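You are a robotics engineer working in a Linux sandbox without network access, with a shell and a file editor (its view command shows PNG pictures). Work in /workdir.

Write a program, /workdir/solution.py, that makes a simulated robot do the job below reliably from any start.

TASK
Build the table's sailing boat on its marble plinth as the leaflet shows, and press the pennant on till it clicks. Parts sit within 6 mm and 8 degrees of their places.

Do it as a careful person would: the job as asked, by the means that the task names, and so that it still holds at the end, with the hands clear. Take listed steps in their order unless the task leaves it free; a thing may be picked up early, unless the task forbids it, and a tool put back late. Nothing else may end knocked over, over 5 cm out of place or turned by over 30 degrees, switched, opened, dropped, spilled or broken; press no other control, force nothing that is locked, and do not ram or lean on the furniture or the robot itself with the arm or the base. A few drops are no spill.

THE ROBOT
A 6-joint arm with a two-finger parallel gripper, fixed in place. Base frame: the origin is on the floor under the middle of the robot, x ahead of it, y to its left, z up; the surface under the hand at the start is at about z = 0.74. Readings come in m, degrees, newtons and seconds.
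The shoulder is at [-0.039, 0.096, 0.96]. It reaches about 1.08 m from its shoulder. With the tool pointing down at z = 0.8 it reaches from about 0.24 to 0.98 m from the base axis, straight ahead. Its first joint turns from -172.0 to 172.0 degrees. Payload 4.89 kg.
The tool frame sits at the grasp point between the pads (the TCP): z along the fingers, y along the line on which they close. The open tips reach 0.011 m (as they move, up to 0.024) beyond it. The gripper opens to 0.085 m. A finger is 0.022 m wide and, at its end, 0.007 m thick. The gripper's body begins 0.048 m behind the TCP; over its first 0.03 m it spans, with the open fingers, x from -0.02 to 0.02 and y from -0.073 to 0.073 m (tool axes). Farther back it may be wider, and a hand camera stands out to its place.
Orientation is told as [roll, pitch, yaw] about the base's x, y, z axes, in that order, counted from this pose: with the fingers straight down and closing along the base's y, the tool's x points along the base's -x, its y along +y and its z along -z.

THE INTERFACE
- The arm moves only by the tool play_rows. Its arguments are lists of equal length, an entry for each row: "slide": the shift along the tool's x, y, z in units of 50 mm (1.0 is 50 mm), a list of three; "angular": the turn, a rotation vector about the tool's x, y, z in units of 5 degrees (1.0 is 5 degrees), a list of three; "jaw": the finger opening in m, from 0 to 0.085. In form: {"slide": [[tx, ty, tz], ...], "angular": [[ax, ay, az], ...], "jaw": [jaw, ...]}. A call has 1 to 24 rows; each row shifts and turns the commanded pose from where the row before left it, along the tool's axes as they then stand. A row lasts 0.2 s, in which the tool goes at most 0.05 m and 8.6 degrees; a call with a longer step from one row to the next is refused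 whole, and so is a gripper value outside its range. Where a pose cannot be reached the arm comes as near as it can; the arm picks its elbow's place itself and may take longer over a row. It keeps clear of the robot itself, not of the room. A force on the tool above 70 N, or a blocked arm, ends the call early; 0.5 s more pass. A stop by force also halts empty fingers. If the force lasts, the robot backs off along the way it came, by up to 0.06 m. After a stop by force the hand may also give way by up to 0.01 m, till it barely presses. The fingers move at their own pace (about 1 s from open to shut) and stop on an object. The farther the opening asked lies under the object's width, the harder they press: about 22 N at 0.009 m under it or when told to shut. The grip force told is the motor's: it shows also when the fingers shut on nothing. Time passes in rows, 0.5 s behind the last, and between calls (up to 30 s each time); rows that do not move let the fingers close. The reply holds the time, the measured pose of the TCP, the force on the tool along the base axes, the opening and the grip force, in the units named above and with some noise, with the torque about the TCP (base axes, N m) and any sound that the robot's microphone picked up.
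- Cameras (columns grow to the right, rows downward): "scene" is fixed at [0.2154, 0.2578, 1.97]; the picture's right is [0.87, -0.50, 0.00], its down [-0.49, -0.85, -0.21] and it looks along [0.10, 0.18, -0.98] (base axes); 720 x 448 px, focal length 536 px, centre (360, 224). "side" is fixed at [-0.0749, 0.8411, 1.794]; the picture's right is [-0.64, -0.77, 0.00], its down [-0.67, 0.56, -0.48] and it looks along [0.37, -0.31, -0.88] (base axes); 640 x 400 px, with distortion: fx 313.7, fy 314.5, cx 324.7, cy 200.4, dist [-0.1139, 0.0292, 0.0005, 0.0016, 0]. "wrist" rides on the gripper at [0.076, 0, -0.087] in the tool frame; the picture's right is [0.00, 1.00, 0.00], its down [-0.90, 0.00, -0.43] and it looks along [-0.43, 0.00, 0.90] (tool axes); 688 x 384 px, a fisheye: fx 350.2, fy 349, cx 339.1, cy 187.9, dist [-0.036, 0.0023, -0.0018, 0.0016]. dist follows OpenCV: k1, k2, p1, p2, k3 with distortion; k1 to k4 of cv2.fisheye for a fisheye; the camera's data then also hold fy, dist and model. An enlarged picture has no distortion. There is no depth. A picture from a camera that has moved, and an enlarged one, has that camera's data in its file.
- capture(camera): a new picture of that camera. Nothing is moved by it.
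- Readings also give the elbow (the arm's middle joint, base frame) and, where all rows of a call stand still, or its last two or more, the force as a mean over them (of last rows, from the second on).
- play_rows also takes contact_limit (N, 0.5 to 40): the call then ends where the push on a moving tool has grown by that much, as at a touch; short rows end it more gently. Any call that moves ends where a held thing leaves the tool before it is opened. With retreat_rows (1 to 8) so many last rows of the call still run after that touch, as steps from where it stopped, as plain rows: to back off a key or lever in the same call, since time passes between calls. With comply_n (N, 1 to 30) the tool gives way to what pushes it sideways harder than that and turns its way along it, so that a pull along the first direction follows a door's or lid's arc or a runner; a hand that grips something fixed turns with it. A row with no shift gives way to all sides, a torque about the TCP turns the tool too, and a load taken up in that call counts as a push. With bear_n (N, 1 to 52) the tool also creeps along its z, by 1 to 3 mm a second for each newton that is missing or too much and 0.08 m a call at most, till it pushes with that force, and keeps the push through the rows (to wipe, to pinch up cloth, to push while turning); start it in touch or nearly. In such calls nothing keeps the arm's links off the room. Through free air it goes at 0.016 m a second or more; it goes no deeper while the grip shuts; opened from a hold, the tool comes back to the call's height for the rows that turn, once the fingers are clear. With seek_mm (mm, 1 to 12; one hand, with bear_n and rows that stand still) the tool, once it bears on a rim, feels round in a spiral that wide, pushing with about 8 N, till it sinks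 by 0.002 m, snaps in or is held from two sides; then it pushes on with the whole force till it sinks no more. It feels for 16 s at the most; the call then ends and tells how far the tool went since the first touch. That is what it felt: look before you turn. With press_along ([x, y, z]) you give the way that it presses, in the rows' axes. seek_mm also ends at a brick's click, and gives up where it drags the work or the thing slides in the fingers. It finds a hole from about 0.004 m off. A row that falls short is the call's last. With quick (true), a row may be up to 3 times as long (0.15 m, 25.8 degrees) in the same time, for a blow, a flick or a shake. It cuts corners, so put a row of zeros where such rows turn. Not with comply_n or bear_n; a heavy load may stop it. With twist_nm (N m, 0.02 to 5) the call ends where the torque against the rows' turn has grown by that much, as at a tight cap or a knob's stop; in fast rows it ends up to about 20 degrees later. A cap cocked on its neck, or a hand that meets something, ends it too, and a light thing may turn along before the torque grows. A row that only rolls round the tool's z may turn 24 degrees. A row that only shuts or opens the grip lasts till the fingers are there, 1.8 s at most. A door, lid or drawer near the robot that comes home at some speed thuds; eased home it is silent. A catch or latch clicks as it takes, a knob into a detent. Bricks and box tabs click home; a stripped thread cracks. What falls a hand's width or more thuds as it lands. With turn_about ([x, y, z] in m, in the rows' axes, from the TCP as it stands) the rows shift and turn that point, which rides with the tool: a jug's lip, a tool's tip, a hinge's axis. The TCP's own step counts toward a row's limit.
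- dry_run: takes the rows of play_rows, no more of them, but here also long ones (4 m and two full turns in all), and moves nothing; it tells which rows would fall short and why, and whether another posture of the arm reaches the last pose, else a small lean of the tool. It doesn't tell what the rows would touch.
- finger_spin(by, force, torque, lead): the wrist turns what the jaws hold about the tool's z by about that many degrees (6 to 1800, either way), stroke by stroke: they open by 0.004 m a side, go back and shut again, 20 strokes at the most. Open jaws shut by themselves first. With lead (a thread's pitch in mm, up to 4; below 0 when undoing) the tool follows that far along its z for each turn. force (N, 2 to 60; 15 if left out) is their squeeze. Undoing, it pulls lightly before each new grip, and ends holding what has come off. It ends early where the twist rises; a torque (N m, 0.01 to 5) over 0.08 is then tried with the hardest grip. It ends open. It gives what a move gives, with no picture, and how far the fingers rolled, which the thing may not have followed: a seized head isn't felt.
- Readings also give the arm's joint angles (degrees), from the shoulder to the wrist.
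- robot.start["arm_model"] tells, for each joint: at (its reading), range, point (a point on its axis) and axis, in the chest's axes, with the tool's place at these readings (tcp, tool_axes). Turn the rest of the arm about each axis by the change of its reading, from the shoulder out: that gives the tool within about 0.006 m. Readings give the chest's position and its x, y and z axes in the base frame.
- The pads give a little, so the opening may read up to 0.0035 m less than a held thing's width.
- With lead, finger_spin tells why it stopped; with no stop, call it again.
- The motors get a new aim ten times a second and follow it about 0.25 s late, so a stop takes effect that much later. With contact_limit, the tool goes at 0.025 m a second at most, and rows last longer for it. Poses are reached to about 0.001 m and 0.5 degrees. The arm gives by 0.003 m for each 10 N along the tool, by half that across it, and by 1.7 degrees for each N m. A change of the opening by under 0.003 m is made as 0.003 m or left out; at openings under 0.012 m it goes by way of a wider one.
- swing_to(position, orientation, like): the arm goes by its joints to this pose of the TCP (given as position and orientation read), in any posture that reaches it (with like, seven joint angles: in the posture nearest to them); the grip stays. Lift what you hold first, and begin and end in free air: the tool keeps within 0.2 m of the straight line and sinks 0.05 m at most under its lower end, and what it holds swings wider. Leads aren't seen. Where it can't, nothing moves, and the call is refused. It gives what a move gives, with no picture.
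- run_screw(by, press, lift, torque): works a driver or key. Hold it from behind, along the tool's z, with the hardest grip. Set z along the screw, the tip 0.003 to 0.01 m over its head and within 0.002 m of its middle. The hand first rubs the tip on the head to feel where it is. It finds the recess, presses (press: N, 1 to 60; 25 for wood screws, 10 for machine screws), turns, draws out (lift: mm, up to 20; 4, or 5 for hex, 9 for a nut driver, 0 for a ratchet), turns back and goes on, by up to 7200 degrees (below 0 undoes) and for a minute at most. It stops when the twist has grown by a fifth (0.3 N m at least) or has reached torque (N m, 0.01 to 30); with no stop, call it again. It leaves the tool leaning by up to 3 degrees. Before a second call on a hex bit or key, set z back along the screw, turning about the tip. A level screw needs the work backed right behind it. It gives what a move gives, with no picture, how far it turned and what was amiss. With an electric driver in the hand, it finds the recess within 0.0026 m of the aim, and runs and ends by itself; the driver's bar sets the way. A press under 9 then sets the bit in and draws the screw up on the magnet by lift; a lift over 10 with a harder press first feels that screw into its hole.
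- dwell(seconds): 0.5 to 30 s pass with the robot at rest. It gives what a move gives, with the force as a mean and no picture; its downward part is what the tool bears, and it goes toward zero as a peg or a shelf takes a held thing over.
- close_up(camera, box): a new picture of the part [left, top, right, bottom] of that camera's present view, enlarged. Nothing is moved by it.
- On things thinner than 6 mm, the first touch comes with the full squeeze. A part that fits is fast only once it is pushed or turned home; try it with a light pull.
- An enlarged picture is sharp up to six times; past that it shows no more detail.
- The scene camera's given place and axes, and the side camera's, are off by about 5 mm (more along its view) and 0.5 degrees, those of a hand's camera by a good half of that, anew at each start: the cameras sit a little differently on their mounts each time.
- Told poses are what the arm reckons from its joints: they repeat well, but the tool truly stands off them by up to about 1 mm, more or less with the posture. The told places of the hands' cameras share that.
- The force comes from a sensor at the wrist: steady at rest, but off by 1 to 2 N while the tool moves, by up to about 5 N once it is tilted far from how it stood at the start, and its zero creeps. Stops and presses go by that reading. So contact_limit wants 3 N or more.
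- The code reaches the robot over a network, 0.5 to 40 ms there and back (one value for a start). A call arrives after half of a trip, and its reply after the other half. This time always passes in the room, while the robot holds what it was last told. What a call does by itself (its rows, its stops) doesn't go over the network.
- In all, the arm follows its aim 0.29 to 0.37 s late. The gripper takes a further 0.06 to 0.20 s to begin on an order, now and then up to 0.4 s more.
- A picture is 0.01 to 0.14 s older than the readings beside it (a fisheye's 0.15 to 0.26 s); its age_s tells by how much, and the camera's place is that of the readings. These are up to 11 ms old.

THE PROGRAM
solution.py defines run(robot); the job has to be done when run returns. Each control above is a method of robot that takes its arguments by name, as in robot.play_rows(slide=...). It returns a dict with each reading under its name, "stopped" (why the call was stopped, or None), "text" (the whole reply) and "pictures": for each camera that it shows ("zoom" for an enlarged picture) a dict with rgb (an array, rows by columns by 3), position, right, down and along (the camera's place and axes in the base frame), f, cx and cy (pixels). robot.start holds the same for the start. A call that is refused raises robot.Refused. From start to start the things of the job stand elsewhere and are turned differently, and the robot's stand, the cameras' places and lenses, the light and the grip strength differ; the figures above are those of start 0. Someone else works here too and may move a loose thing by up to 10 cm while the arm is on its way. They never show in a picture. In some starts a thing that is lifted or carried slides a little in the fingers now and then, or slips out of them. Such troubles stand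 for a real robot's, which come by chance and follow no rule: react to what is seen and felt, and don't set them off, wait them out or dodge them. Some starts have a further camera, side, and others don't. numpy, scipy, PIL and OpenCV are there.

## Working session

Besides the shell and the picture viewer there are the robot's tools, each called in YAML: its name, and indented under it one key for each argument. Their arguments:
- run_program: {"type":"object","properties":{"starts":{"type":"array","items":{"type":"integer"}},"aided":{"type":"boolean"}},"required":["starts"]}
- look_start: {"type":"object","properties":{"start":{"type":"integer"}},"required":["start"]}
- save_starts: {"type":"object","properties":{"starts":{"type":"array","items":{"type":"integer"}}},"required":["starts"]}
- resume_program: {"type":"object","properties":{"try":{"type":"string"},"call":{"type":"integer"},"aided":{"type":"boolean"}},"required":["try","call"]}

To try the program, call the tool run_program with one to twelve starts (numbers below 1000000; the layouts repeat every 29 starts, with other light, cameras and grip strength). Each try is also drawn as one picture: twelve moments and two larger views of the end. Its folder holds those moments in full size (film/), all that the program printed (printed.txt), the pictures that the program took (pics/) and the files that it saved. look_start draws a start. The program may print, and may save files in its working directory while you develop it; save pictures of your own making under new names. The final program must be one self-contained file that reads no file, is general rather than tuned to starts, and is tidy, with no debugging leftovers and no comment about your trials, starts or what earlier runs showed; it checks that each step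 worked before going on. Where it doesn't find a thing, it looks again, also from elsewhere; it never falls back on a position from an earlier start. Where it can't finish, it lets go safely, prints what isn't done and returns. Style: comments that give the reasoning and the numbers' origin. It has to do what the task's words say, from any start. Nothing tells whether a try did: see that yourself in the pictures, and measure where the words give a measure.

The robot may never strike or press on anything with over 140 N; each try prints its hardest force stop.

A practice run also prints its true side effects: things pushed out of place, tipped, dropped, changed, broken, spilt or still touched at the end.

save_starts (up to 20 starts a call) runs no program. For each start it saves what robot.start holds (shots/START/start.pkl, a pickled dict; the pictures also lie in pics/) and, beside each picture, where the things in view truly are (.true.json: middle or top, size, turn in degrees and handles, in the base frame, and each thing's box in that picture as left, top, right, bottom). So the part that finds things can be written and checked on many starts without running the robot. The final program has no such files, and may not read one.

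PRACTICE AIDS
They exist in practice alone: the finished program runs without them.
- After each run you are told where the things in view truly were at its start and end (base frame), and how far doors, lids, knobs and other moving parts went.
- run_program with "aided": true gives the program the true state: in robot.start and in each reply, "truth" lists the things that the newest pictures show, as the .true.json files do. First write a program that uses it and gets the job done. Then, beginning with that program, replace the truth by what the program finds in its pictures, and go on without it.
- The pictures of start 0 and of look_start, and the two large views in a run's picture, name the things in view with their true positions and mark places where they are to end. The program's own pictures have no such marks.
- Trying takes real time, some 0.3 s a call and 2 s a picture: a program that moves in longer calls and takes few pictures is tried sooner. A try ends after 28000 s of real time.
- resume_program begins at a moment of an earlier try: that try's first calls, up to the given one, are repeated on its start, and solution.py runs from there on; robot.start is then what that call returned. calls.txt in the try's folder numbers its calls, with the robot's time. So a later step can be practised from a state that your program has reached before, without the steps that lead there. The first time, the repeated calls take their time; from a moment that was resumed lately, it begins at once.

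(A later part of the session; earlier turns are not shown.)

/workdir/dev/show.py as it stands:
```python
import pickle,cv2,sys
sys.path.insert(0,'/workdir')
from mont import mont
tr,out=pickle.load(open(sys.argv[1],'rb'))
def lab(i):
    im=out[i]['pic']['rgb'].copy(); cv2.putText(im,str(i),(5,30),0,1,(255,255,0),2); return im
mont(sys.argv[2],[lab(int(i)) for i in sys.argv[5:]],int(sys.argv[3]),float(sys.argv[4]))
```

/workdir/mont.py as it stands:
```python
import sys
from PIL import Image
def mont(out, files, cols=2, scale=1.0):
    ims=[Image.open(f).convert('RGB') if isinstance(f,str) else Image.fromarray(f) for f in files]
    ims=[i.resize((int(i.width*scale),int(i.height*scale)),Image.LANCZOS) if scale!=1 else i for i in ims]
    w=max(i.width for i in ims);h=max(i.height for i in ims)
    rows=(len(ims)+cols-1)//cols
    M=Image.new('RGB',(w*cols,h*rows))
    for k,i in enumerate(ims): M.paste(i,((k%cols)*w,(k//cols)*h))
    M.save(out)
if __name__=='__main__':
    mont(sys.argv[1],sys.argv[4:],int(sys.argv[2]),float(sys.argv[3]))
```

```bash
cd /workdir && cat dev/bundle.py dev/b4.py dev/params.py; cat shots/0/pics/000_scene.true.json | head -c 5000; echo; python -c "
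import pickle
s=pickle.load(open('shots/0/start.pkl','rb'))
for k,v in s.items():
    if k!='pictures': print(k,v)
for k,v in s['pictures'].items(): print(k,{a:(b if a!='rgb' else b.shape) for a,b in v.items()})
"
```

```text
from meas import *
import scipy.sparse as sp, scipy.sparse.linalg as spl
def bundle(V,S,X,keys,rounds,E=None,D=None,fix={},assoc=None,flat=()):
    pics=[Picture(v['pic']) for v in V]
    E=np.eye(4) if E is None else E; D=[np.eye(4) for _ in V] if D is None else D
    base=lambda k:k.rstrip('2') if k.rstrip('2') in P and k not in P else k
    P0={k:dict(v) for k,v in P.items()}
    for width,shape_free in rounds:
        for k in X: S[k]=Shape(getattr(params,base(k))(P[base(k)]))
        obs=[]
        for i,(p,v) in enumerate(zip(pics,V)):
            p.camera=p.mount@E@D[i]
            for k in assoc(v):
                others=[(S[j],X[j]) for j in X if j!=k]+[(hand_shape(round(v.get('jaw',85))),v['T'])]
                o=Outline(p,S[k],X[k],others,350).search(width)
                if len(o.points): obs.append((i,k,o))
        idx={};n=6
        for k in keys: idx[k]=n;n+=6
        for i in range(len(V)): idx[i]=n;n+=6
        dC={}
        if shape_free:
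            for k in {base(k) for k in keys}:
                for a in P[k]:
                    if a in fix.get(k,()): continue
                    q=dict(P[k]);q[a]+=.01; dC[k,a]=(np.vstack([s for s,_ in getattr(params,k)(q)])/1000-S[k].corners)/.01; idx[k,a]=n;n+=1
        for it in range(3):
            H=np.zeros((n,n));g=np.zeros(n);allr=[]
            for i,k,o in obs:
                cam=pics[i].mount@E@D[i]; r=o.misfit(X[k],cam); J=[];cols=[]
                for a in range(6):
                    e=np.zeros(6);e[a]=1e-6;N=nudge(e)
                    jc=(o.misfit(X[k],cam@N)-r)/1e-6
                    J+=[jc,jc,(o.misfit(X[k]@N,cam)-r)/1e-6];cols+=[a,idx[i]+a,idx[k]+a]
                pts=o.points;o.d={}
                for (kk,a),d in dC.items():
                    if kk==base(k):
                        o.d[a]=d[o.edges[:,0]]*(1-o.share)+d[o.edges[:,1]]*o.share
                        o.points=pts+o.d[a]*.01; J.append((o.misfit(X[k],cam)-r)/.01);cols.append(idx[kk,a])
                o.points=pts
                J=np.array(J).T; c=np.maximum(width/5,.5*o.scale)
                w=o.weight/(1+(r/c)**2)**2/np.maximum(1e-4,c)**2/8
                H[np.ix_(cols,cols)]+=J.T@(J*w[:,None]);g[cols]+=J.T@(w*r);allr.append(r[o.weight>.5])
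            def prior(j,val,s): H[j,j]+=1/s**2;g[j]+=val/s**2
            for a in range(6):
                prior(a,as_step(E)[a],.003 if a<3 else .006)
                for i in range(len(V)): prior(idx[i]+a,as_step(D[i])[a],.0003 if a<3 else .0007)
                for k in keys: prior(idx[k]+a,0,.003 if a<3 else .05)
            for (k,a) in dC: prior(idx[k,a],P[k][a]-P0[k][a],2.)
            s=-np.linalg.solve(H,g); E=E@nudge(s[:6])
            for k in keys: X[k]=X[k]@nudge(s[idx[k]:idx[k]+6])
            for i in range(len(V)): D[i]=D[i]@nudge(s[idx[i]:idx[i]+6])
            for (k,a) in dC: P[k][a]+=s[idx[k,a]]
            for i,k,o in obs:
                for a,d in o.d.items(): o.points=o.points+d*s[idx[base(k),a]]
        allr=np.concatenate(allr);print(width,'median |r| mm',np.median(abs(allr))*1e3,'E',np.round(as_step(E)*1e3,2),flush=True)
    for i,p in enumerate(pics): p.camera=p.mount@E@D[i]
    sd=np.sqrt(np.diag(np.linalg.inv(H)))
    for k in sorted({base(k) for k in keys}): print(k,' '.join('%s=%.2f%s'%(a,P[k][a],'?' if (k,a) in idx and sd[idx[k,a]]>.4 else '') for a in P[k]))
    for k in keys: print(k,np.round(X[k][:3,3],4),np.round(Rotation.from_matrix(X[k][:3,:3]).as_euler('ZYX',degrees=True),1))
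    print('view sd',np.round(np.std([as_step(d) for d in D],0)*1e3,2))
    return pics,E,D
if __name__=='__main__':
    tr,V=pickle.load(open('/workdir/runs/004_start0/survey.pkl','rb'))
    S,X=initial(tr); X['buoy']=X['buoy']@turn('z',-22.5)
    m={'steering wheel':['wheel'],'boat rudder':['rudder'],'red lifebuoy':['buoy'],'blue cabin':['cabin'],'red pennant':['pennant','block2'],'marble plinth':['plinth'],'boat hull':['hull'],'blue mizzen sail':['mizzen','block','main'],'white main sail':['main','mizzen','block'],'orange jib sail':['jib','block2','pennant']}
    fix=dict(hull=['h3'],cabin=[],wheel=['p0'],rudder=['b0'],mizzen=['td','tw'],main=['td','tw'],jib=['td','tw'])
    pics,E,D=bundle(V,S,X,list(X),[(.006,0),(.005,0),(.005,1),(.004,1),(.003,1),(.002,1),(.0012,1),(.0008,1),(.0005,1)],fix=fix,assoc=lambda v:m[v['name']],E=nudge([-.002,.002,0,0,0,0])*1)
    pickle.dump((P,X,E,D),open('/workdir/dev/b1.pkl','wb'))
    for k in X: S[k]=Shape(getattr(params,k.rstrip('2'))(P[k.rstrip('2')]))
    B=[(S[k],X[k]) for k in S]
    mont('/workdir/v/a.png',[draw(pics[i],B+[(hand_shape(85),V[i]['T'])]) for i in (3,9,14,18,23,30,32,35,39,45,50,53)],4,.6)
from bundle import *
tr,V=pickle.load(open('/workdir/runs/004_start0/survey.pkl','rb'))
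P1,X,E,D=pickle.load(open('b2.pkl','rb'))
for k in P1: P[k]=dict(P1[k])
params.block2=params.block; P['hull']['cx']=-28
P['mizzen'].update(br=2.5,bz=33.3)
S={}
m={'steering wheel':['wheel'],'boat rudder':['rudder'],'red lifebuoy':['buoy'],'blue cabin':['cabin'],'red pennant':['pennant','block2','jib'],'marble plinth':['plinth'],'boat hull':['hull'],'blue mizzen sail':['mizzen','block','main','hull'],'white main sail':['main','mizzen','block','hull'],'orange jib sail':['jib','block2','pennant']}
fix=dict(hull=['dk','xs','H'],cabin=[],wheel=['p0'],rudder=['b0'],mizzen=['td','tw','h'],main=['td','tw','h'],jib=['td','tw','s0'])
pics,E,D=bundle(V,S,X,list(X),[(.001,1),(.001,1),(.001,1),(.0008,1),(.0005,1)],fix=fix,assoc=lambda v:m[v['name']],E=E,D=D)
pickle.dump((P,X,E,D),open('/workdir/dev/b4.pkl','wb'))
for k in X: S[k]=Shape(getattr(params,k)(P[k]))
for k,b in (('mizzen','block'),('main','block'),('jib','block2'),('pennant','block2')): print('rel',k,np.round(as_step(inverse(X[b])@X[k])*1e3,1))
B=[(S[k],X[k]) for k in S]
ims=[draw(pics[i],B) for i in (39,23,53)]
_,W=pickle.load(open('/workdir/runs/006_start0/exp.pkl','rb'))
print([t for w in W if 'truth' in w for t in w['truth'] if t['name']=='leaflet'][:1])
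print('pennant in hand; sail block hole', apply(inverse(X['block']),(lambda p,r:p.eye+r*(0.7693-p.eye[2])/r[2])(pics[39],pics[39].rays([(381/.6,(933-824)/.6)])[0])))
mont('/workdir/v/a.png',ims,3,.8)
import numpy as np
def make(g):
    globals().update({k:v for k,v in g.items() if not k.startswith('__')})
def tenon(top,depth,w=8,ch=1.5,cw=1.0):
    h=w/2
    return np.vstack([box((-h,h),(-h,h),(top,-depth+ch)),box((-h+cw,h-cw),(-h+cw,h-cw),(-depth,))])
def wheel(p):
    S=[(tenon(0,22,p['tw'],p['ch'],p['cw']),'wood'),(rounded_box((-p['px'],p['px']),(-p['py'],p['py']),(p['p0'],p['ph']),p['pr']),'brass')]
    c=np.array([p['wx'],0,p['wz']])
    for q in ring_pieces(p['R'],p['r'],16,8): S.append((q[:,[2,0,1]]+c,'wood'))
    for a in np.arange(4)*np.pi/4:
        d=p['sl']*np.array([0,np.cos(a),np.sin(a)]); S.append((rod(c-d,c+d,p['sr'],6),'wood'))
    return S
def rudder(p):
    return [(tenon(p['b0'],p['td'],p['tw']),'wood'),(rounded_box((p['x0'],p['x1']),(-p['y'],p['y']),(p['b0'],p['b1']),p['br']),'wood'),
      (plate([(p['f'],p['b0']),(p['a0'],p['b0']),(p['a1'],p['lo']),(p['f1'],p['lo'])],p['th']),'navy')]
def buoy(p):
    return [(q+[0,0,p['r']],'red' if k//3%2==0 else 'white') for k,q in enumerate(ring_pieces(p['R'],p['r'],24,14))]
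def cabin(p):
    return [(box((p['x0'],p['x1']),(-p['y'],p['y']),(0,p['h'])),'blue'),(square_hole(0,0,p['h'],p['hw']),'hole')]
def pennant(p):
    return [(lathe([(0,p['r']),(p['h0'],p['r']),(p['h'],p['rt'])]),'brass'),(plate([(-p['r']+.5,p['z0']),(-p['r']+.5,p['z1']),(p['xt'],p['zt'])],p['th']),'red')]
def plinth(p):
    S=[(rounded_box((-p['x'],p['x']),(-p['y'],p['y']),(0,p['h']),p['br']),'marble'),(box((-p['nx'],p['nx']),(-p['y']-.4,-p['y']+1),(p['n0'],p['n1'])),'brass')]
    for x,r,rt in((p['xa'],p['ra'],p['rta']),(p['xf'],p['rf'],p['rtf'])):
        S+=[(lathe([(p['h'],p['cr']),(p['ch'],p['cr'])],x),'brass'),(lathe([(p['ch'],r),(p['t0'],r),(p['t'],rt)],x),'brass')]
    return S
XS=[-160,-140,-120,-100,-80,-60,-40,-20,0,20,40,60,80,100,120,140,160]
def hull(p):
    def level(z,s,xs=1): return np.array([(x*xs,sg*p['w%d'%k]*s,z) for k,x in enumerate([p['xs']]+XS[1:-1]+[p['xb']]) for sg in(-1,1)])
    S=[(np.vstack([level(0,1),level(-p['dk'],1)]),'wood'),(np.vstack([level(-p['dk'],1),level(-p['zm'],p['sm'],p['xm'])]),'white'),(np.vstack([level(-p['zm'],p['sm'],p['xm']),level(-p['H'],p['sb'],p['xk'])]),'navy')]
    for k in range(5): S.append((square_hole(p['h%d'%k],0,0,p['hw']),'hole'))
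    S+=[(lathe([(0,p['cr']),(p['c0'],p['cr']),(p['c1'],p['crt'])],p['cx']),'brass'),(lathe([(0,p['br']),(p['b0'],p['br']),(p['b1'],p['brt'])],p['bx']),'brass')]
    return S
def masted(p,paint):
    S=[(tenon(p['t'],p['td'],p['tw']),'wood'),(lathe([(p['t'],p['r']),(p['h'],p['r'])]),'wood'),(rod((-p['r']+1,0,p['bz']),(p['bx'],0,p['bz']),p['br']),'wood'),
       (plate([(-p['r']+.3,p['s0']),(p['sx'],p['s0']),(-p['r']+.3,p['s1'])],p['th']),paint)]
    if 'pr' in p: S.append((lathe([(p['h'],p['pr']),(p['p0'],p['pr']),(p['p1'],p['prt'])]),'brass'))
    return S
def mizzen(p): return masted(p,'blue')
def main(p): return masted(p,'white')
def jib(p):
    return [(tenon(p['t'],p['td'],p['tw']),'wood'),(rod((p['x0'],0,p['z0']),(p['x1'],0,p['z1']),p['r']),'wood'),(plate([(p['ax'],p['s0']),(p['cx'],p['s0']),(p['hx'],p['hz'])],p['th']),'orange')]
def block(p):
    return [(box((-p['x'],p['x']),(-p['y'],p['y']),(0,p['h'])),'pine'),(square_hole(p['hx'],p['hy'],p['h'],p['hw']),'hole')]
P=dict(
 wheel=dict(tw=8,ch=1.5,cw=1,px=6,py=6,p0=0,ph=27,pr=1,wx=-8.5,wz=24,R=12,r=1.4,sl=16,sr=1),
 rudder=dict(td=22,tw=8,b0=0,b1=15,x0=-34,x1=8,y=6,br=1.5,f=-20,f1=-20,a0=-34,a1=-46,lo=-28,th=4),
 buoy=dict(R=12.5,r=5.5),
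 cabin=dict(x0=-62,x1=16,y=18,h=20,hw=10),
 pennant=dict(r=7.5,h0=19,h=22,rt=5.5,z0=5,z1=20,xt=-42.5,zt=13,th=2),
 plinth=dict(x=120,y=50,h=20,br=1.5,nx=35,n0=3,n1=17,xa=-50,xf=50,ra=5.5,rf=4,rta=4,rtf=2.5,cr=13,ch=30,t0=43,t=46),
 hull=dict(xs=-160,xb=160,dk=1,zm=26,sm=.92,xm=.96,H=46,sb=.6,xk=.8,hw=9,h0=-145,h1=-100,h2=-68,h3=15,h4=110,cx=-25,cr=4.5,c0=9,c1=12,crt=3,bx=70,br=6,b0=13,b1=16,brt=4,
   **{'w%d'%k:w for k,w in enumerate([20,22.8,25,26.6,27.9,28.7,29,29,28.8,28,26.5,24.3,21.5,17.8,13.3,7.8,1.3])}),
 mizzen=dict(td=22,tw=8,t=22,r=5.5,h=115,bz=32,bx=-64.5,br=2.5,s0=34,sx=-62,s1=112,th=2),
 main=dict(td=22,tw=8,t=42,r=5.5,h=164,bz=55,bx=-100.5,br=2.5,s0=57,sx=-98,s1=161,th=2,pr=3.5,p0=176,p1=178,prt=2.3),
 jib=dict(td=22,tw=8,t=22,x0=20,z0=21,x1=-78,z1=142,r=2.2,ax=19,s0=22,cx=-68,hx=-77,hz=141,th=2),
 block=dict(x=85,y=60,h=30,hx=-68,hy=-38,hw=9))
{"time_s": 0.0, "things": [{"name": "boat hull", "centre": [0.327, 0.724, 0.771], "size": [0.32, 0.058, 0.062], "yaw": 126.0, "tilt": 0, "foot_top_z": [0.74, 0.802], "box": [238, 112, 365, 174]}, {"name": "blue cabin", "centre": [0.787, 0.045, 0.75], "size": [0.078, 0.036, 0.02], "yaw": -19.0, "tilt": 0, "foot_top_z": [0.74, 0.76], "box": [603, 283, 645, 306]}, {"name": "red lifebuoy", "centre": [0.023, 0.821, 0.745], "size": [0.036, 0.036, 0.011], "yaw": -62.0, "tilt": 0, "foot_top_z": [0.74, 0.751], "box": [162, 165, 177, 179]}, {"name": "steering wheel", "centre": [0.055, 0.67, 0.748], "size": [0.016, 0.032, 0.062], "yaw": 14.0, "tilt": 90, "foot_top_z": [0.74, 0.756], "box": [198, 207, 221, 229]}, {"name": "boat rudder", "centre": [0.67, 0.378, 0.746], "size": [0.054, 0.012, 0.043], "yaw": -53.0, "tilt": 90, "foot_top_z": [0.74, 0.752], "box": [490, 184, 511, 209]}, {"name": "blue mizzen sail", "centre": [0.242,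 0.52, 0.816], "size": [0.07, 0.011, 0.137], "yaw": -34.0, "tilt": 1, "foot_top_z": [0.747, 0.885], "box": [293, 225, 305, 231]}, {"name": "orange jib sail", "centre": [0.656, 0.205, 0.83], "size": [0.102, 0.008, 0.165], "yaw": -33.0, "tilt": 2, "foot_top_z": [0.745, 0.914], "box": [523, 249, 567, 264]}, {"name": "white main sail", "centre": [0.265, 0.589, 0.846], "size": [0.106, 0.011, 0.2], "yaw": -34.0, "tilt": 2, "foot_top_z": [0.744, 0.948], "box": [279, 180, 324, 199]}, {"name": "red pennant", "centre": [0.647, 0.128, 0.781], "size": [0.05, 0.015, 0.022], "yaw": -33.0, "tilt": 0, "foot_top_z": [0.77, 0.792], "box": [546, 290, 570, 297]}, {"name": "sail block", "centre": [0.238, 0.565, 0.755], "size": [0.17, 0.12, 0.03], "yaw": -34.0, "tilt": 0, "foot_top_z": [0.74, 0.77], "box": [259, 189, 311, 245]}, {"name": "marble plinth", "centre": [0.428, 0.428, 0.763], "size": [0.24, 0.1, 0.046], "yaw": -45.0, "tilt": 0, "foot_top_z": [0.74, 0.786], "box": [355, 195, 456, 263]}]}
stopped None
text time: 0.0
position: [0.2682, 0.409, 1.0085]
orientation: [0.0, 0.0, 0.0]
contact_force: [0.0, 0.0, 0.0]
wrist_torque: [0.0, 0.0, 0.0]
grip_width: 0.0851
grip_force: 0.0
joint angles: [46.1, -4.0, 0.0, 113.9, 109.9, 90.0, 46.0]
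elbow: [0.034, -0.0162, 1.3839]
chest position: [-0.0001, -0.0001, 0.9599]
chest axes: [[1.0, 0.0, 0.0], [0.0, 1.0, 0.0], [0.0, 0.0, 1.0]]
time 0.0
position [0.2682, 0.409, 1.0085]
orientation [0.0, 0.0, 0.0]
contact_force [0.0, 0.0, 0.0]
wrist_torque [0.0, 0.0, 0.0]
grip_width 0.0851
grip_force 0.0
joint angles [46.1, -4.0, 0.0, 113.9, 109.9, 90.0, 46.0]
elbow [0.034, -0.0162, 1.3839]
chest position [-0.0001, -0.0001, 0.9599]
chest axes [[1.0, 0.0, 0.0], [0.0, 1.0, 0.0], [0.0, 0.0, 1.0]]
arm_model {'at': [46.07, -3.99, 0.0, 113.88, 109.87, 90.01, 46.02], 'range': [[-170.0, 170.0], [-95.0, 112.0], [0.0, 0.0], [2.0, 164.0], [-66.0, 273.0], [-170.0, 170.0], [-175.0, 175.0]], 'point': [[0.06, 0.0, 0.0], [-0.0394, 0.0957, 0.0], [-0.0394, 0.0957, 0.0], [0.0344, -0.0164, 0.424], [0.2902, 0.249, 0.2906], [0.1987, 0.3371, 0.2906], [0.2681, 0.4091, 0.1906]], 'axis': [[0.0, 0.0, 1.0], [-0.7202, 0.6938, 0.0], [0.0, 0.0, 0.0], [-0.7202, 0.6938, 0.0], [0.7202, -0.6938, 0.0], [-0.6938, -0.7202, 0.0004], [-0.0001, -0.0005, -1.0]], 'slides': [False, False, False, False, False, False, False], 'tcp': [0.2681, 0.409, 0.0485], 'tool_axes': [[-1.0, -0.0009, 0.0001], [-0.0009, 1.0, -0.0005], [-0.0001, -0.0005, -1.0]]}
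scene {'position': array([0.2154, 0.2578, 1.97  ]), 'right': array([ 0.8664, -0.4993,  0.    ]), 'down': array([-0.4881, -0.8471, -0.2102]), 'along': array([ 0.1049,  0.1821, -0.9777]), 'f': 535.7, 'cx': 360.0, 'cy': 224.0, 'age_s': 0.016, 'rgb': (448, 720, 3)}
wrist {'position': array([0.1917, 0.4094, 1.0946]), 'right': array([ 0.e+00,  1.e+00, -5.e-04]), 'down': array([9.029e-01, 2.000e-04, 4.298e-01]), 'along': array([ 4.298e-01, -5.000e-04, -9.029e-01]), 'f': 350.2, 'cx': 339.1, 'cy': 187.9, 'fy': 349.0, 'dist': array([-0.036 ,  0.0023, -0.0018,  0.0016]), 'model': 'fisheye', 'age_s': 0.226, 'rgb': (384, 688, 3)}
side {'position': array([-0.0749,  0.8411,  1.794 ]), 'right': array([-0.6423, -0.7665,  0.    ]), 'down': array([-0.6717,  0.5629, -0.4817]), 'along': array([ 0.3692, -0.3094, -0.8763]), 'f': 313.7, 'cx': 324.7, 'cy': 200.4, 'fy': 314.5, 'dist': array([-0.1139,  0.0292,  0.0005,  0.0016,  0.    ]), 'model': 'radial', 'age_s': 0.034, 'rgb': (400, 640, 3)}
```

View /workdir/start0/pics/000_scene.png

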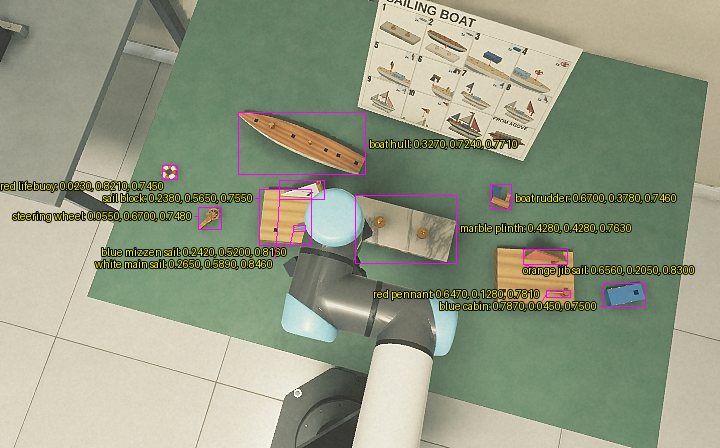

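```bash
cd /workdir && python mont.py v/scenes.png 3 0.9 $(for i in 1 2 3 4 5 6 7 8 9 10 11 12; do echo shots/$i/pics/000_scene.png; done)
```

```text
(no output)
```

View /workdir/v/scenes.png

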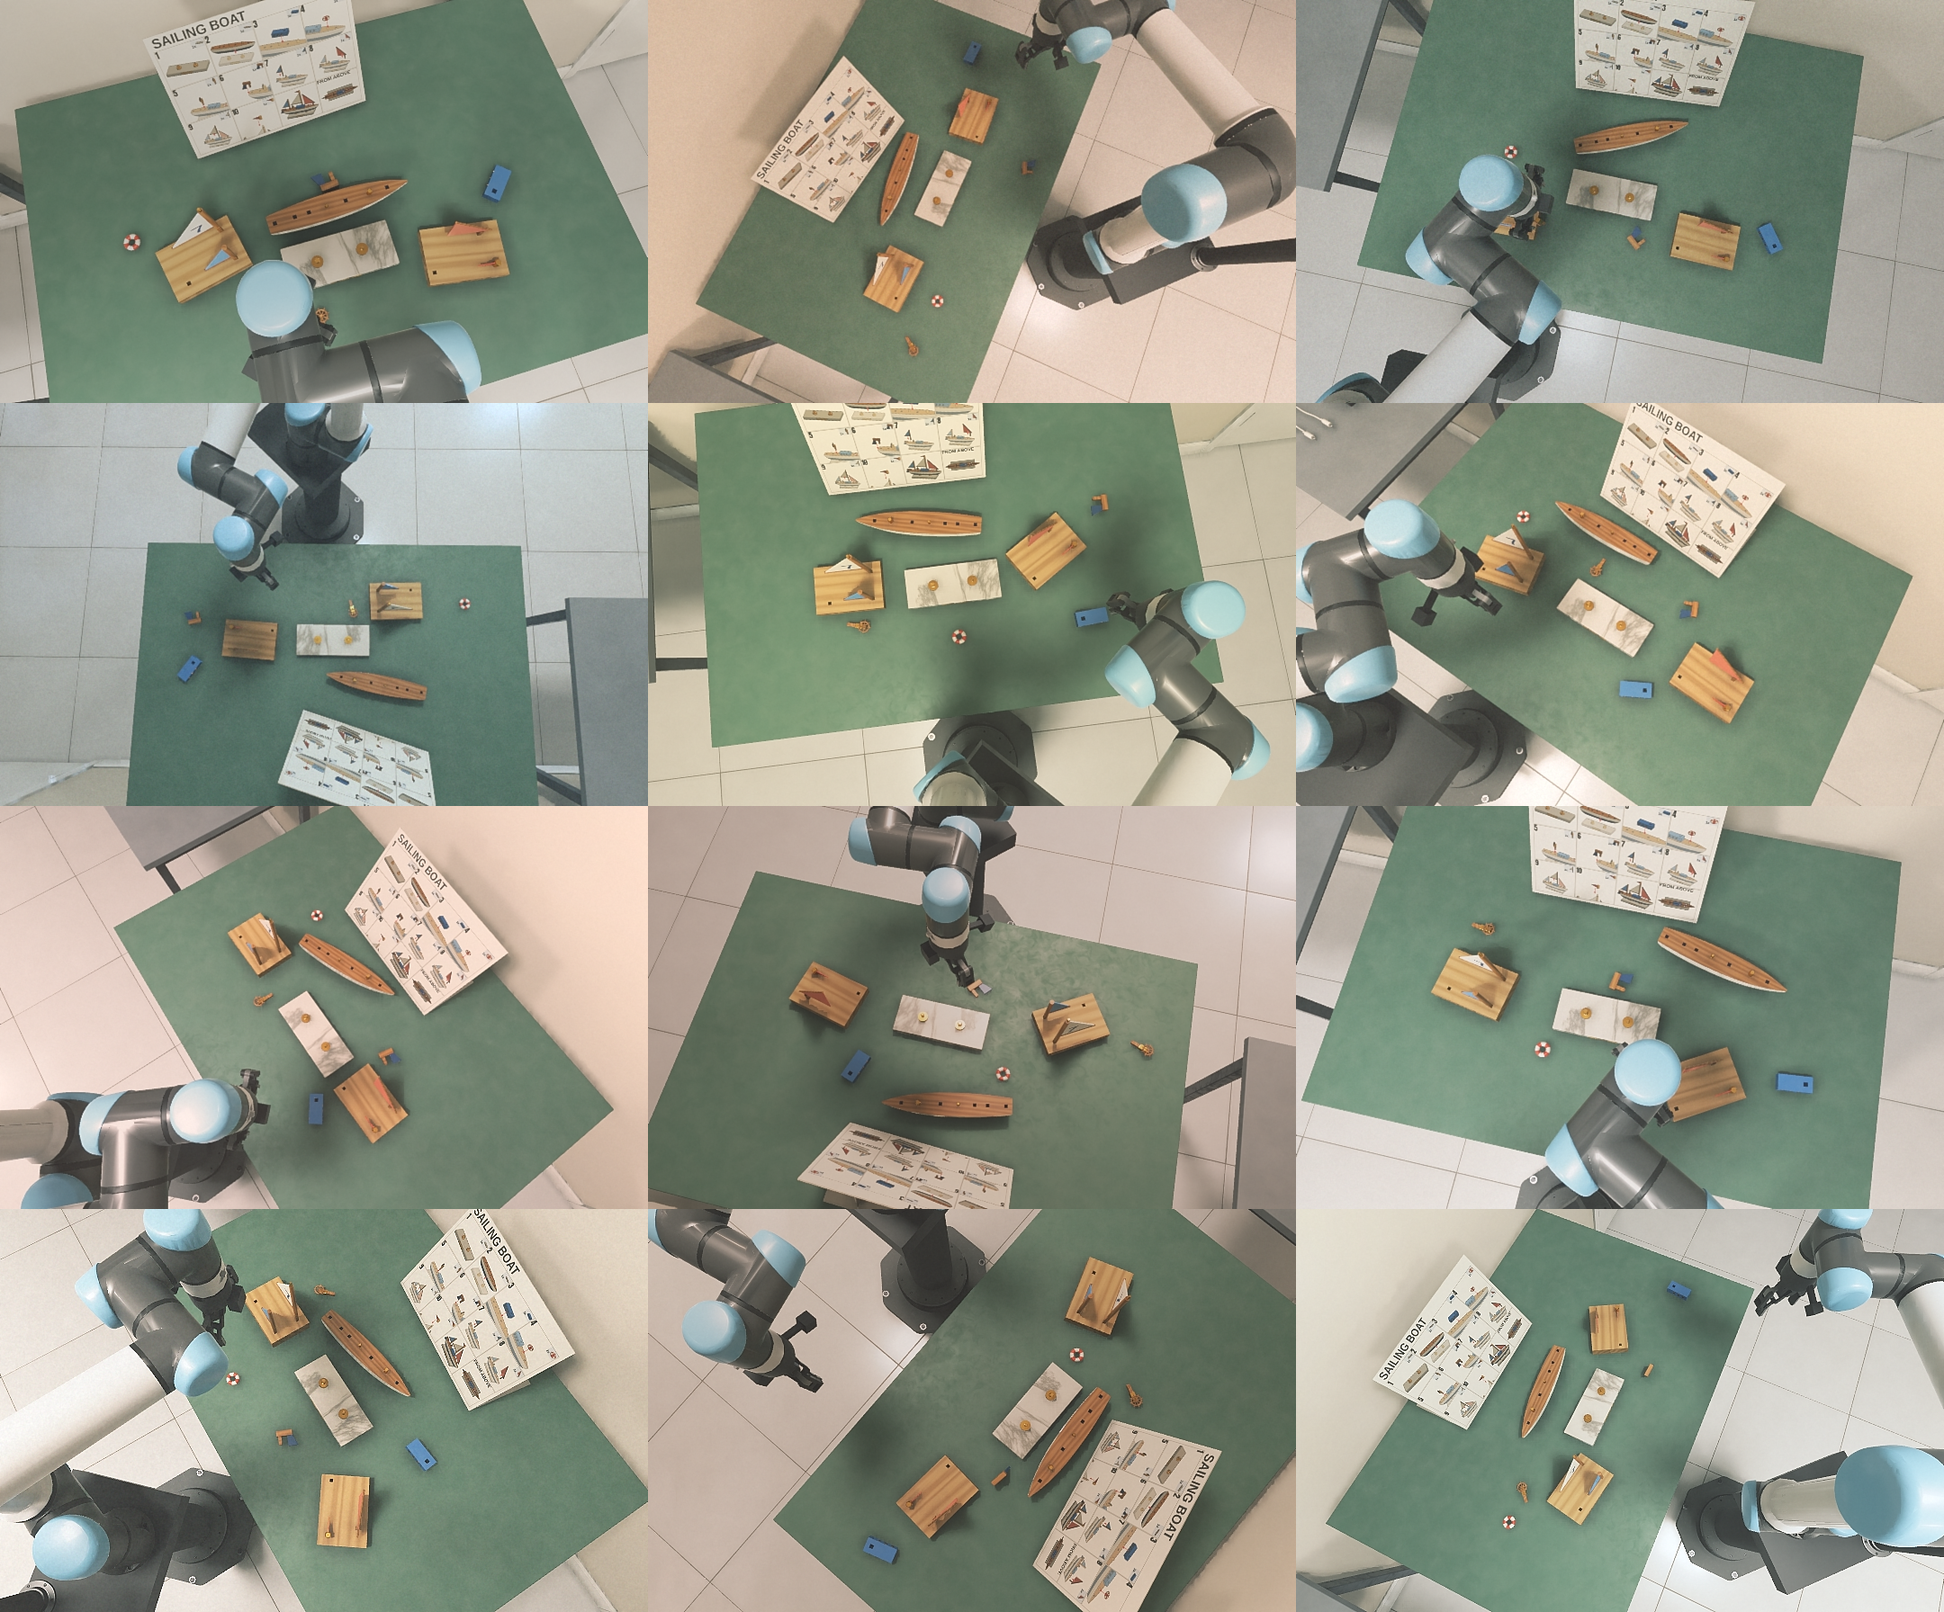

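```bash
cd /workdir && python dev/show.py runs/006_start0/exp.pkl v/a.png 6 0.45 0 1 2 3 4 6 9 10 15 16 21 22 27 28 33 34 39 40 45 46 51 52 53 55; python - <<'E'
import json,glob
for i in range(20):
    t=json.load(open(f'/workdir/shots/{i}/pics/000_scene.true.json'))['things']
    print(i,[(x['name'].split()[-1] if x['name'].split()[-1] not in('sail','block') else x['name'], [round(c,2) for c in x['centre'][:2]],x['yaw']) for x in t if x['name'] in('leaflet','marble plinth','sail block','fittings block')])
E
```

```text
0 [('sail block', [0.24, 0.56], -34.0), ('plinth', [0.43, 0.43], -45.0)]
1 [('plinth', [0.5, 0.43], -45.0), ('sail block', [0.35, 0.68], -32.0)]
2 [('fittings block', [0.62, 0.31], -41.0)]
3 [('sail block', [0.08, 0.55], 1.0), ('plinth', [0.35, 0.66], 0.0)]
4 [('fittings block', [0.66, 0.34], -49.0), ('plinth', [0.46, 0.53], -45.0)]
5 [('fittings block', [0.64, 0.29], -12.0)]
6 [('sail block', [0.58, 0.0], -76.0), ('plinth', [0.6, -0.3], -90.0)]
7 [('plinth', [0.46, 0.46], -45.0), ('fittings block', [0.64, 0.3], -43.0)]
8 [('plinth', [0.36, 0.5], -45.0)]
9 [('fittings block', [0.52, 0.18], -15.0), ('plinth', [0.43, 0.43], -45.0)]
10 [('sail block', [0.25, 0.68], -45.0), ('plinth', [0.46, 0.46], -45.0)]
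11 []
12 []
13 [('sail block', [0.63, 0.5], -81.0)]
14 []
15 [('sail block', [0.09, 0.84], -35.0), ('plinth', [0.29, 0.64], -45.0)]
16 [('fittings block', [0.35, -0.48], -127.0), ('plinth', [0.64, -0.36], -135.0)]
17 [('plinth', [0.46, 0.53], -45.0), ('sail block', [0.24, 0.67], -14.0), ('fittings block', [0.62, 0.29], -71.0)]
18 [('plinth', [0.46, 0.53], -45.0)]
19 [('sail block', [0.18, 0.66], -74.0), ('plinth', [0.43, 0.5], -45.0)]
```

View /workdir/v/a.png

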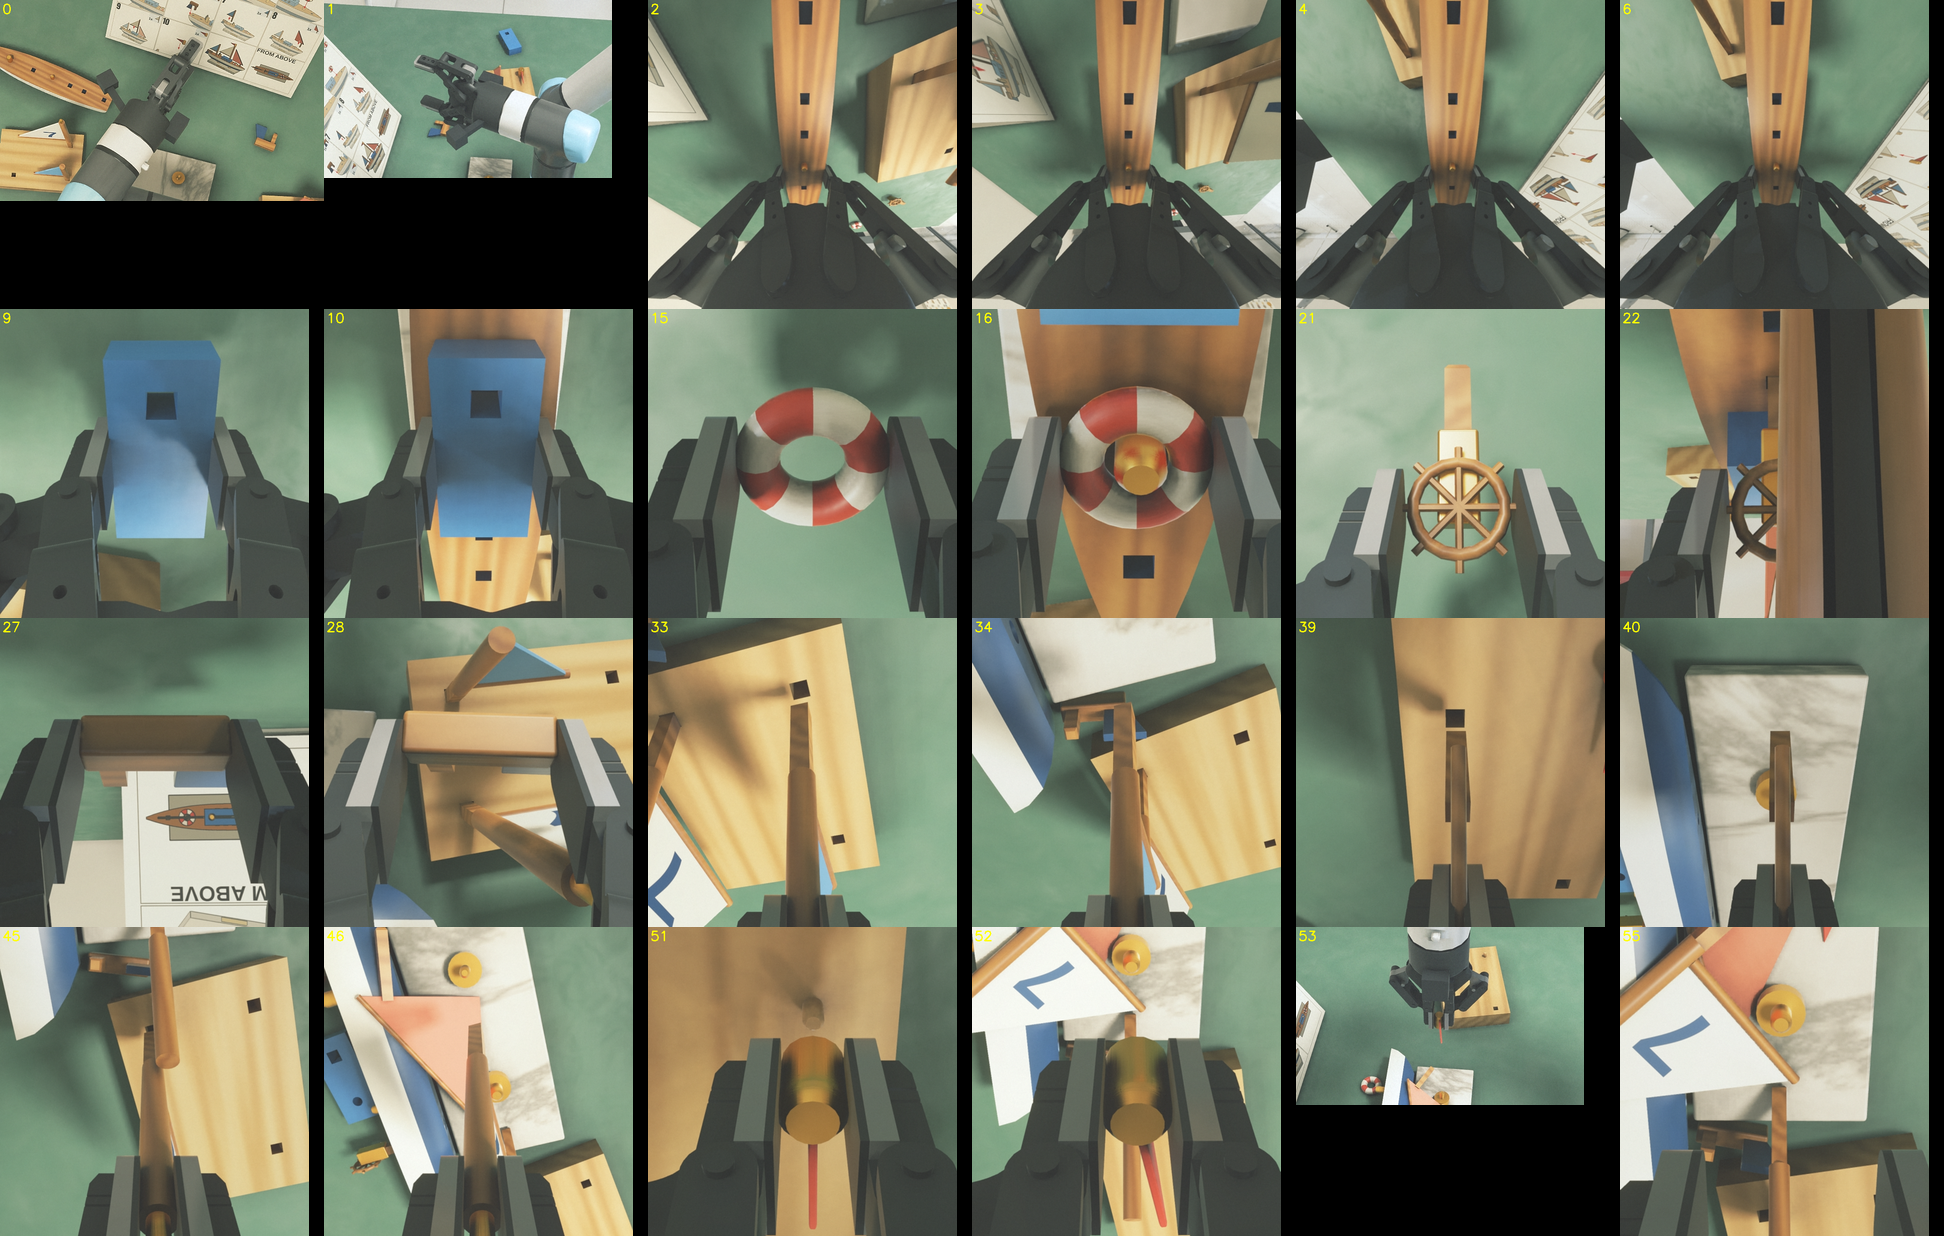

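```bash
cd /workdir && python - <<'E'
import json,glob,pickle,numpy as np
np.set_printoptions(precision=3,suppress=True,linewidth=200)
for i in range(20):
    s=pickle.load(open(f'shots/{i}/start.pkl','rb'))
    th={}
    for f in glob.glob(f'shots/{i}/pics/*.true.json'):
        for x in json.load(open(f))['things']: th[x['name']]=x
    sc=s['pictures']['scene']
    print(i,s['chest position'],s['arm_model']['point'][0],s['position'],s['orientation'],np.array(s['joint angles']),'cam',sc['position'],sc['f'],sc.get('model'),sc['rgb'].shape[:2],s['pictures']['wrist']['f'],s['pictures']['wrist'].get('model'),s['pictures']['wrist']['rgb'].shape[:2],len(th),th['boat hull']['foot_top_z'] if 'boat hull' in th else None)
E
```

```text
0 [-0.0001, -0.0001, 0.9599] [0.06, 0.0, 0.0] [0.2682, 0.409, 1.0085] [0.0, 0.0, 0.0] [ 46.1  -4.    0.  113.9 109.9  90.   46. ] cam [0.215 0.258 1.97 ] 535.7 None (448, 720) 350.2 fisheye (384, 688) 11 [0.74, 0.802]
1 [0.0001, -0.0001, 0.9599] [0.06, 0.0, 0.0] [0.3295, 0.4295, 1.0385] [0.0, 0.0, 0.0] [ 42.6   1.5   0.  103.9 105.4  90.   42.5] cam [0.302 0.357 1.828] 557.8 None (448, 720) 350.2 fisheye (384, 688) 11 [0.74, 0.802]
2 [-0.0001, 0.0001, 0.96] [0.06, 0.0, 0.0] [0.5896, 0.1368, 1.0496] [0.0, 0.1, -0.1] [  0.3   6.7   0.   96.6 103.2  90.    0.4] cam [0.125 0.521 1.94 ] 409.6 None (448, 720) 350.2 fisheye (384, 688) 10 [0.74, 0.802]
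3 [-0.0001, 0.0001, 0.96] [0.06, 0.0, 0.0] [0.209, 0.5628, 1.0273] [0.0, 0.0, 0.0] [ 61.9  12.1   0.   93.6 105.8  90.   61.9] cam [0.398 0.513 1.814] 429.4 None (448, 720) 350.2 fisheye (384, 688) 11 [0.74, 0.802]
4 [0.0001, -0.0, 0.9601] [0.06, 0.0, 0.0] [0.4891, 0.2734, 1.027] [0.0, 0.0, 0.0] [ 17.2   2.2   0.  105.  107.2  90.   17.2] cam [0.524 0.569 1.992] 415.2 None (448, 720) 350.2 fisheye (384, 688) 11 [0.74, 0.802]
5 [-0.0001, 0.0, 0.9599] [0.06, 0.0, 0.0] [0.557, 0.0627, 1.0041] [0.0, 0.0, 0.0] [ -8.3   2.2   0.  108.5 110.7  90.   -8.4] cam [0.326 0.267 1.839] 475.9 None (448, 720) 350.2 fisheye (384, 688) 10 [0.74, 0.802]
6 [0.0001, 0.0002, 0.9599] [0.06, 0.0, 0.0] [0.4428, -0.1086, 1.0089] [0.0, 0.0, 0.0] [-35.5 -13.3   0.  121.5 108.3  90.  -35.5] cam [ 0.389 -0.488  1.742] 435.5 None (448, 720) 350.2 fisheye (384, 688) 11 [0.74, 0.802]
7 [-0.0, -0.0001, 0.9601] [0.06, 0.0, 0.0] [0.3728, 0.2361, 1.0112] [0.0, 0.0, 0.0] [ 17.1 -14.4   0.  121.9 107.6  90.   17. ] cam [0.511 0.267 1.73 ] 386.6 None (448, 720) 350.2 fisheye (384, 688) 11 [0.74, 0.802]
8 [-0.0001, -0.0, 0.96] [0.06, 0.0, 0.0] [0.3189, 0.5012, 1.0918] [0.0, 0.0, 0.0] [48.9  8.   0.  88.9 96.9 90.  48.9] cam [0.535 0.92  2.141] 615.4 None (448, 720) 350.2 fisheye (384, 688) 10 [0.74, 0.802]
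9 [-0.0002, -0.0001, 0.96] [0.06, 0.0, 0.0] [0.3893, 0.2445, 1.0287] [0.0, 0.0, 0.0] [ 17.5 -12.2   0.  117.7 105.5  89.9  17.5] cam [0.335 0.22  1.855] 532.9 None (448, 720) 350.2 fisheye (384, 688) 11 [0.74, 0.802]
10 [-0.0, 0.0, 0.9599] [0.06, 0.0, 0.0] [0.2347, 0.4857, 1.0682] [0.1, 0.0, -0.1] [ 55.2   1.8   0.   99.1 101.   90.   55.2] cam [0.503 0.171 1.786] 449.8 None (448, 720) 350.2 fisheye (384, 688) 11 [0.74, 0.802]
11 [-0.0001, -0.0001, 0.9602] [0.06, 0.0, 0.0] [0.5241, 0.226, 1.0173] [0.0, 0.0, 0.0] [ 10.9   3.6   0.  105.  108.6  90.   10.9] cam [0.406 0.591 1.869] 487.0 None (448, 720) 350.2 fisheye (384, 688) 9 [0.74, 0.802]
12 [0.0, -0.0, 0.9601] [0.06, 0.0, 0.0] [0.556, -0.07, 1.0653] [0.0, 0.0, -0.1] [-23.6  -0.3   0.  101.7 101.5  90.  -23.5] cam [0.216 0.481 1.817] 387.7 None (448, 720) 350.2 fisheye (384, 688) 9 [0.74, 0.802]
13 [0.0, -0.0001, 0.9601] [0.06, 0.0, 0.0] [0.3992, 0.4809, 1.0106] [0.0, 0.0, 0.1] [ 41.6  13.6   0.   94.3 107.9  90.   41.5] cam [0.39  0.143 1.81 ] 516.9 None (448, 720) 350.2 fisheye (384, 688) 10 [0.74, 0.802]
14 [0.0002, 0.0001, 0.96] [0.06, 0.0, 0.0] [0.5596, 0.0308, 1.0713] [0.0, 0.1, 0.0] [-12.   -0.4   0.  100.9 100.5  90.  -12. ] cam [0.493 0.141 1.792] 517.6 None (448, 720) 350.2 fisheye (384, 688) 9 [0.74, 0.802]
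15 [0.0, 0.0001, 0.96] [0.06, 0.0, 0.0] [0.0519, 0.6333, 1.0184] [0.0, 0.0, 0.0] [ 78.5  19.3   0.   85.6 104.9  90.   78.5] cam [0.126 0.479 1.854] 461.7 None (448, 720) 350.2 fisheye (384, 688) 11 [0.74, 0.802]
16 [-0.0, -0.0001, 0.9601] [0.06, 0.0, 0.0] [0.4337, -0.4526, 1.0485] [0.0, 0.0, 0.0] [-63.6  12.    0.   90.5 102.6  90.  -63.6] cam [ 0.456 -0.065  1.796] 413.2 None (448, 720) 350.2 fisheye (384, 688) 11 [0.74, 0.802]
17 [0.0001, 0.0, 0.9601] [0.06, 0.0, 0.0] [0.406, 0.4636, 1.0498] [0.0, 0.0, 0.0] [ 39.9  10.9   0.   91.7 102.6  90.   39.8] cam [0.378 0.322 1.906] 428.8 None (448, 720) 350.2 fisheye (384, 688) 12 [0.74, 0.802]
18 [0.0002, -0.0002, 0.96] [0.06, 0.0, 0.0] [0.2961, 0.3264, 1.0647] [0.1, 0.0, 0.0] [ 34.7 -14.6   0.  114.1  99.6  89.9  34.7] cam [0.454 0.406 1.886] 444.3 None (448, 720) 350.2 fisheye (384, 688) 10 [0.74, 0.802]
19 [-0.0001, -0.0001, 0.9598] [0.06, 0.0, 0.0] [0.1987, 0.4125, 1.0616] [0.1, -0.2, -0.1] [ 53.5  -9.7   0.  110.8 101.3  90.1  53.6] cam [0.564 0.066 2.12 ] 511.9 None (448, 720) 350.2 fisheye (384, 688) 11 [0.74, 0.802]
```

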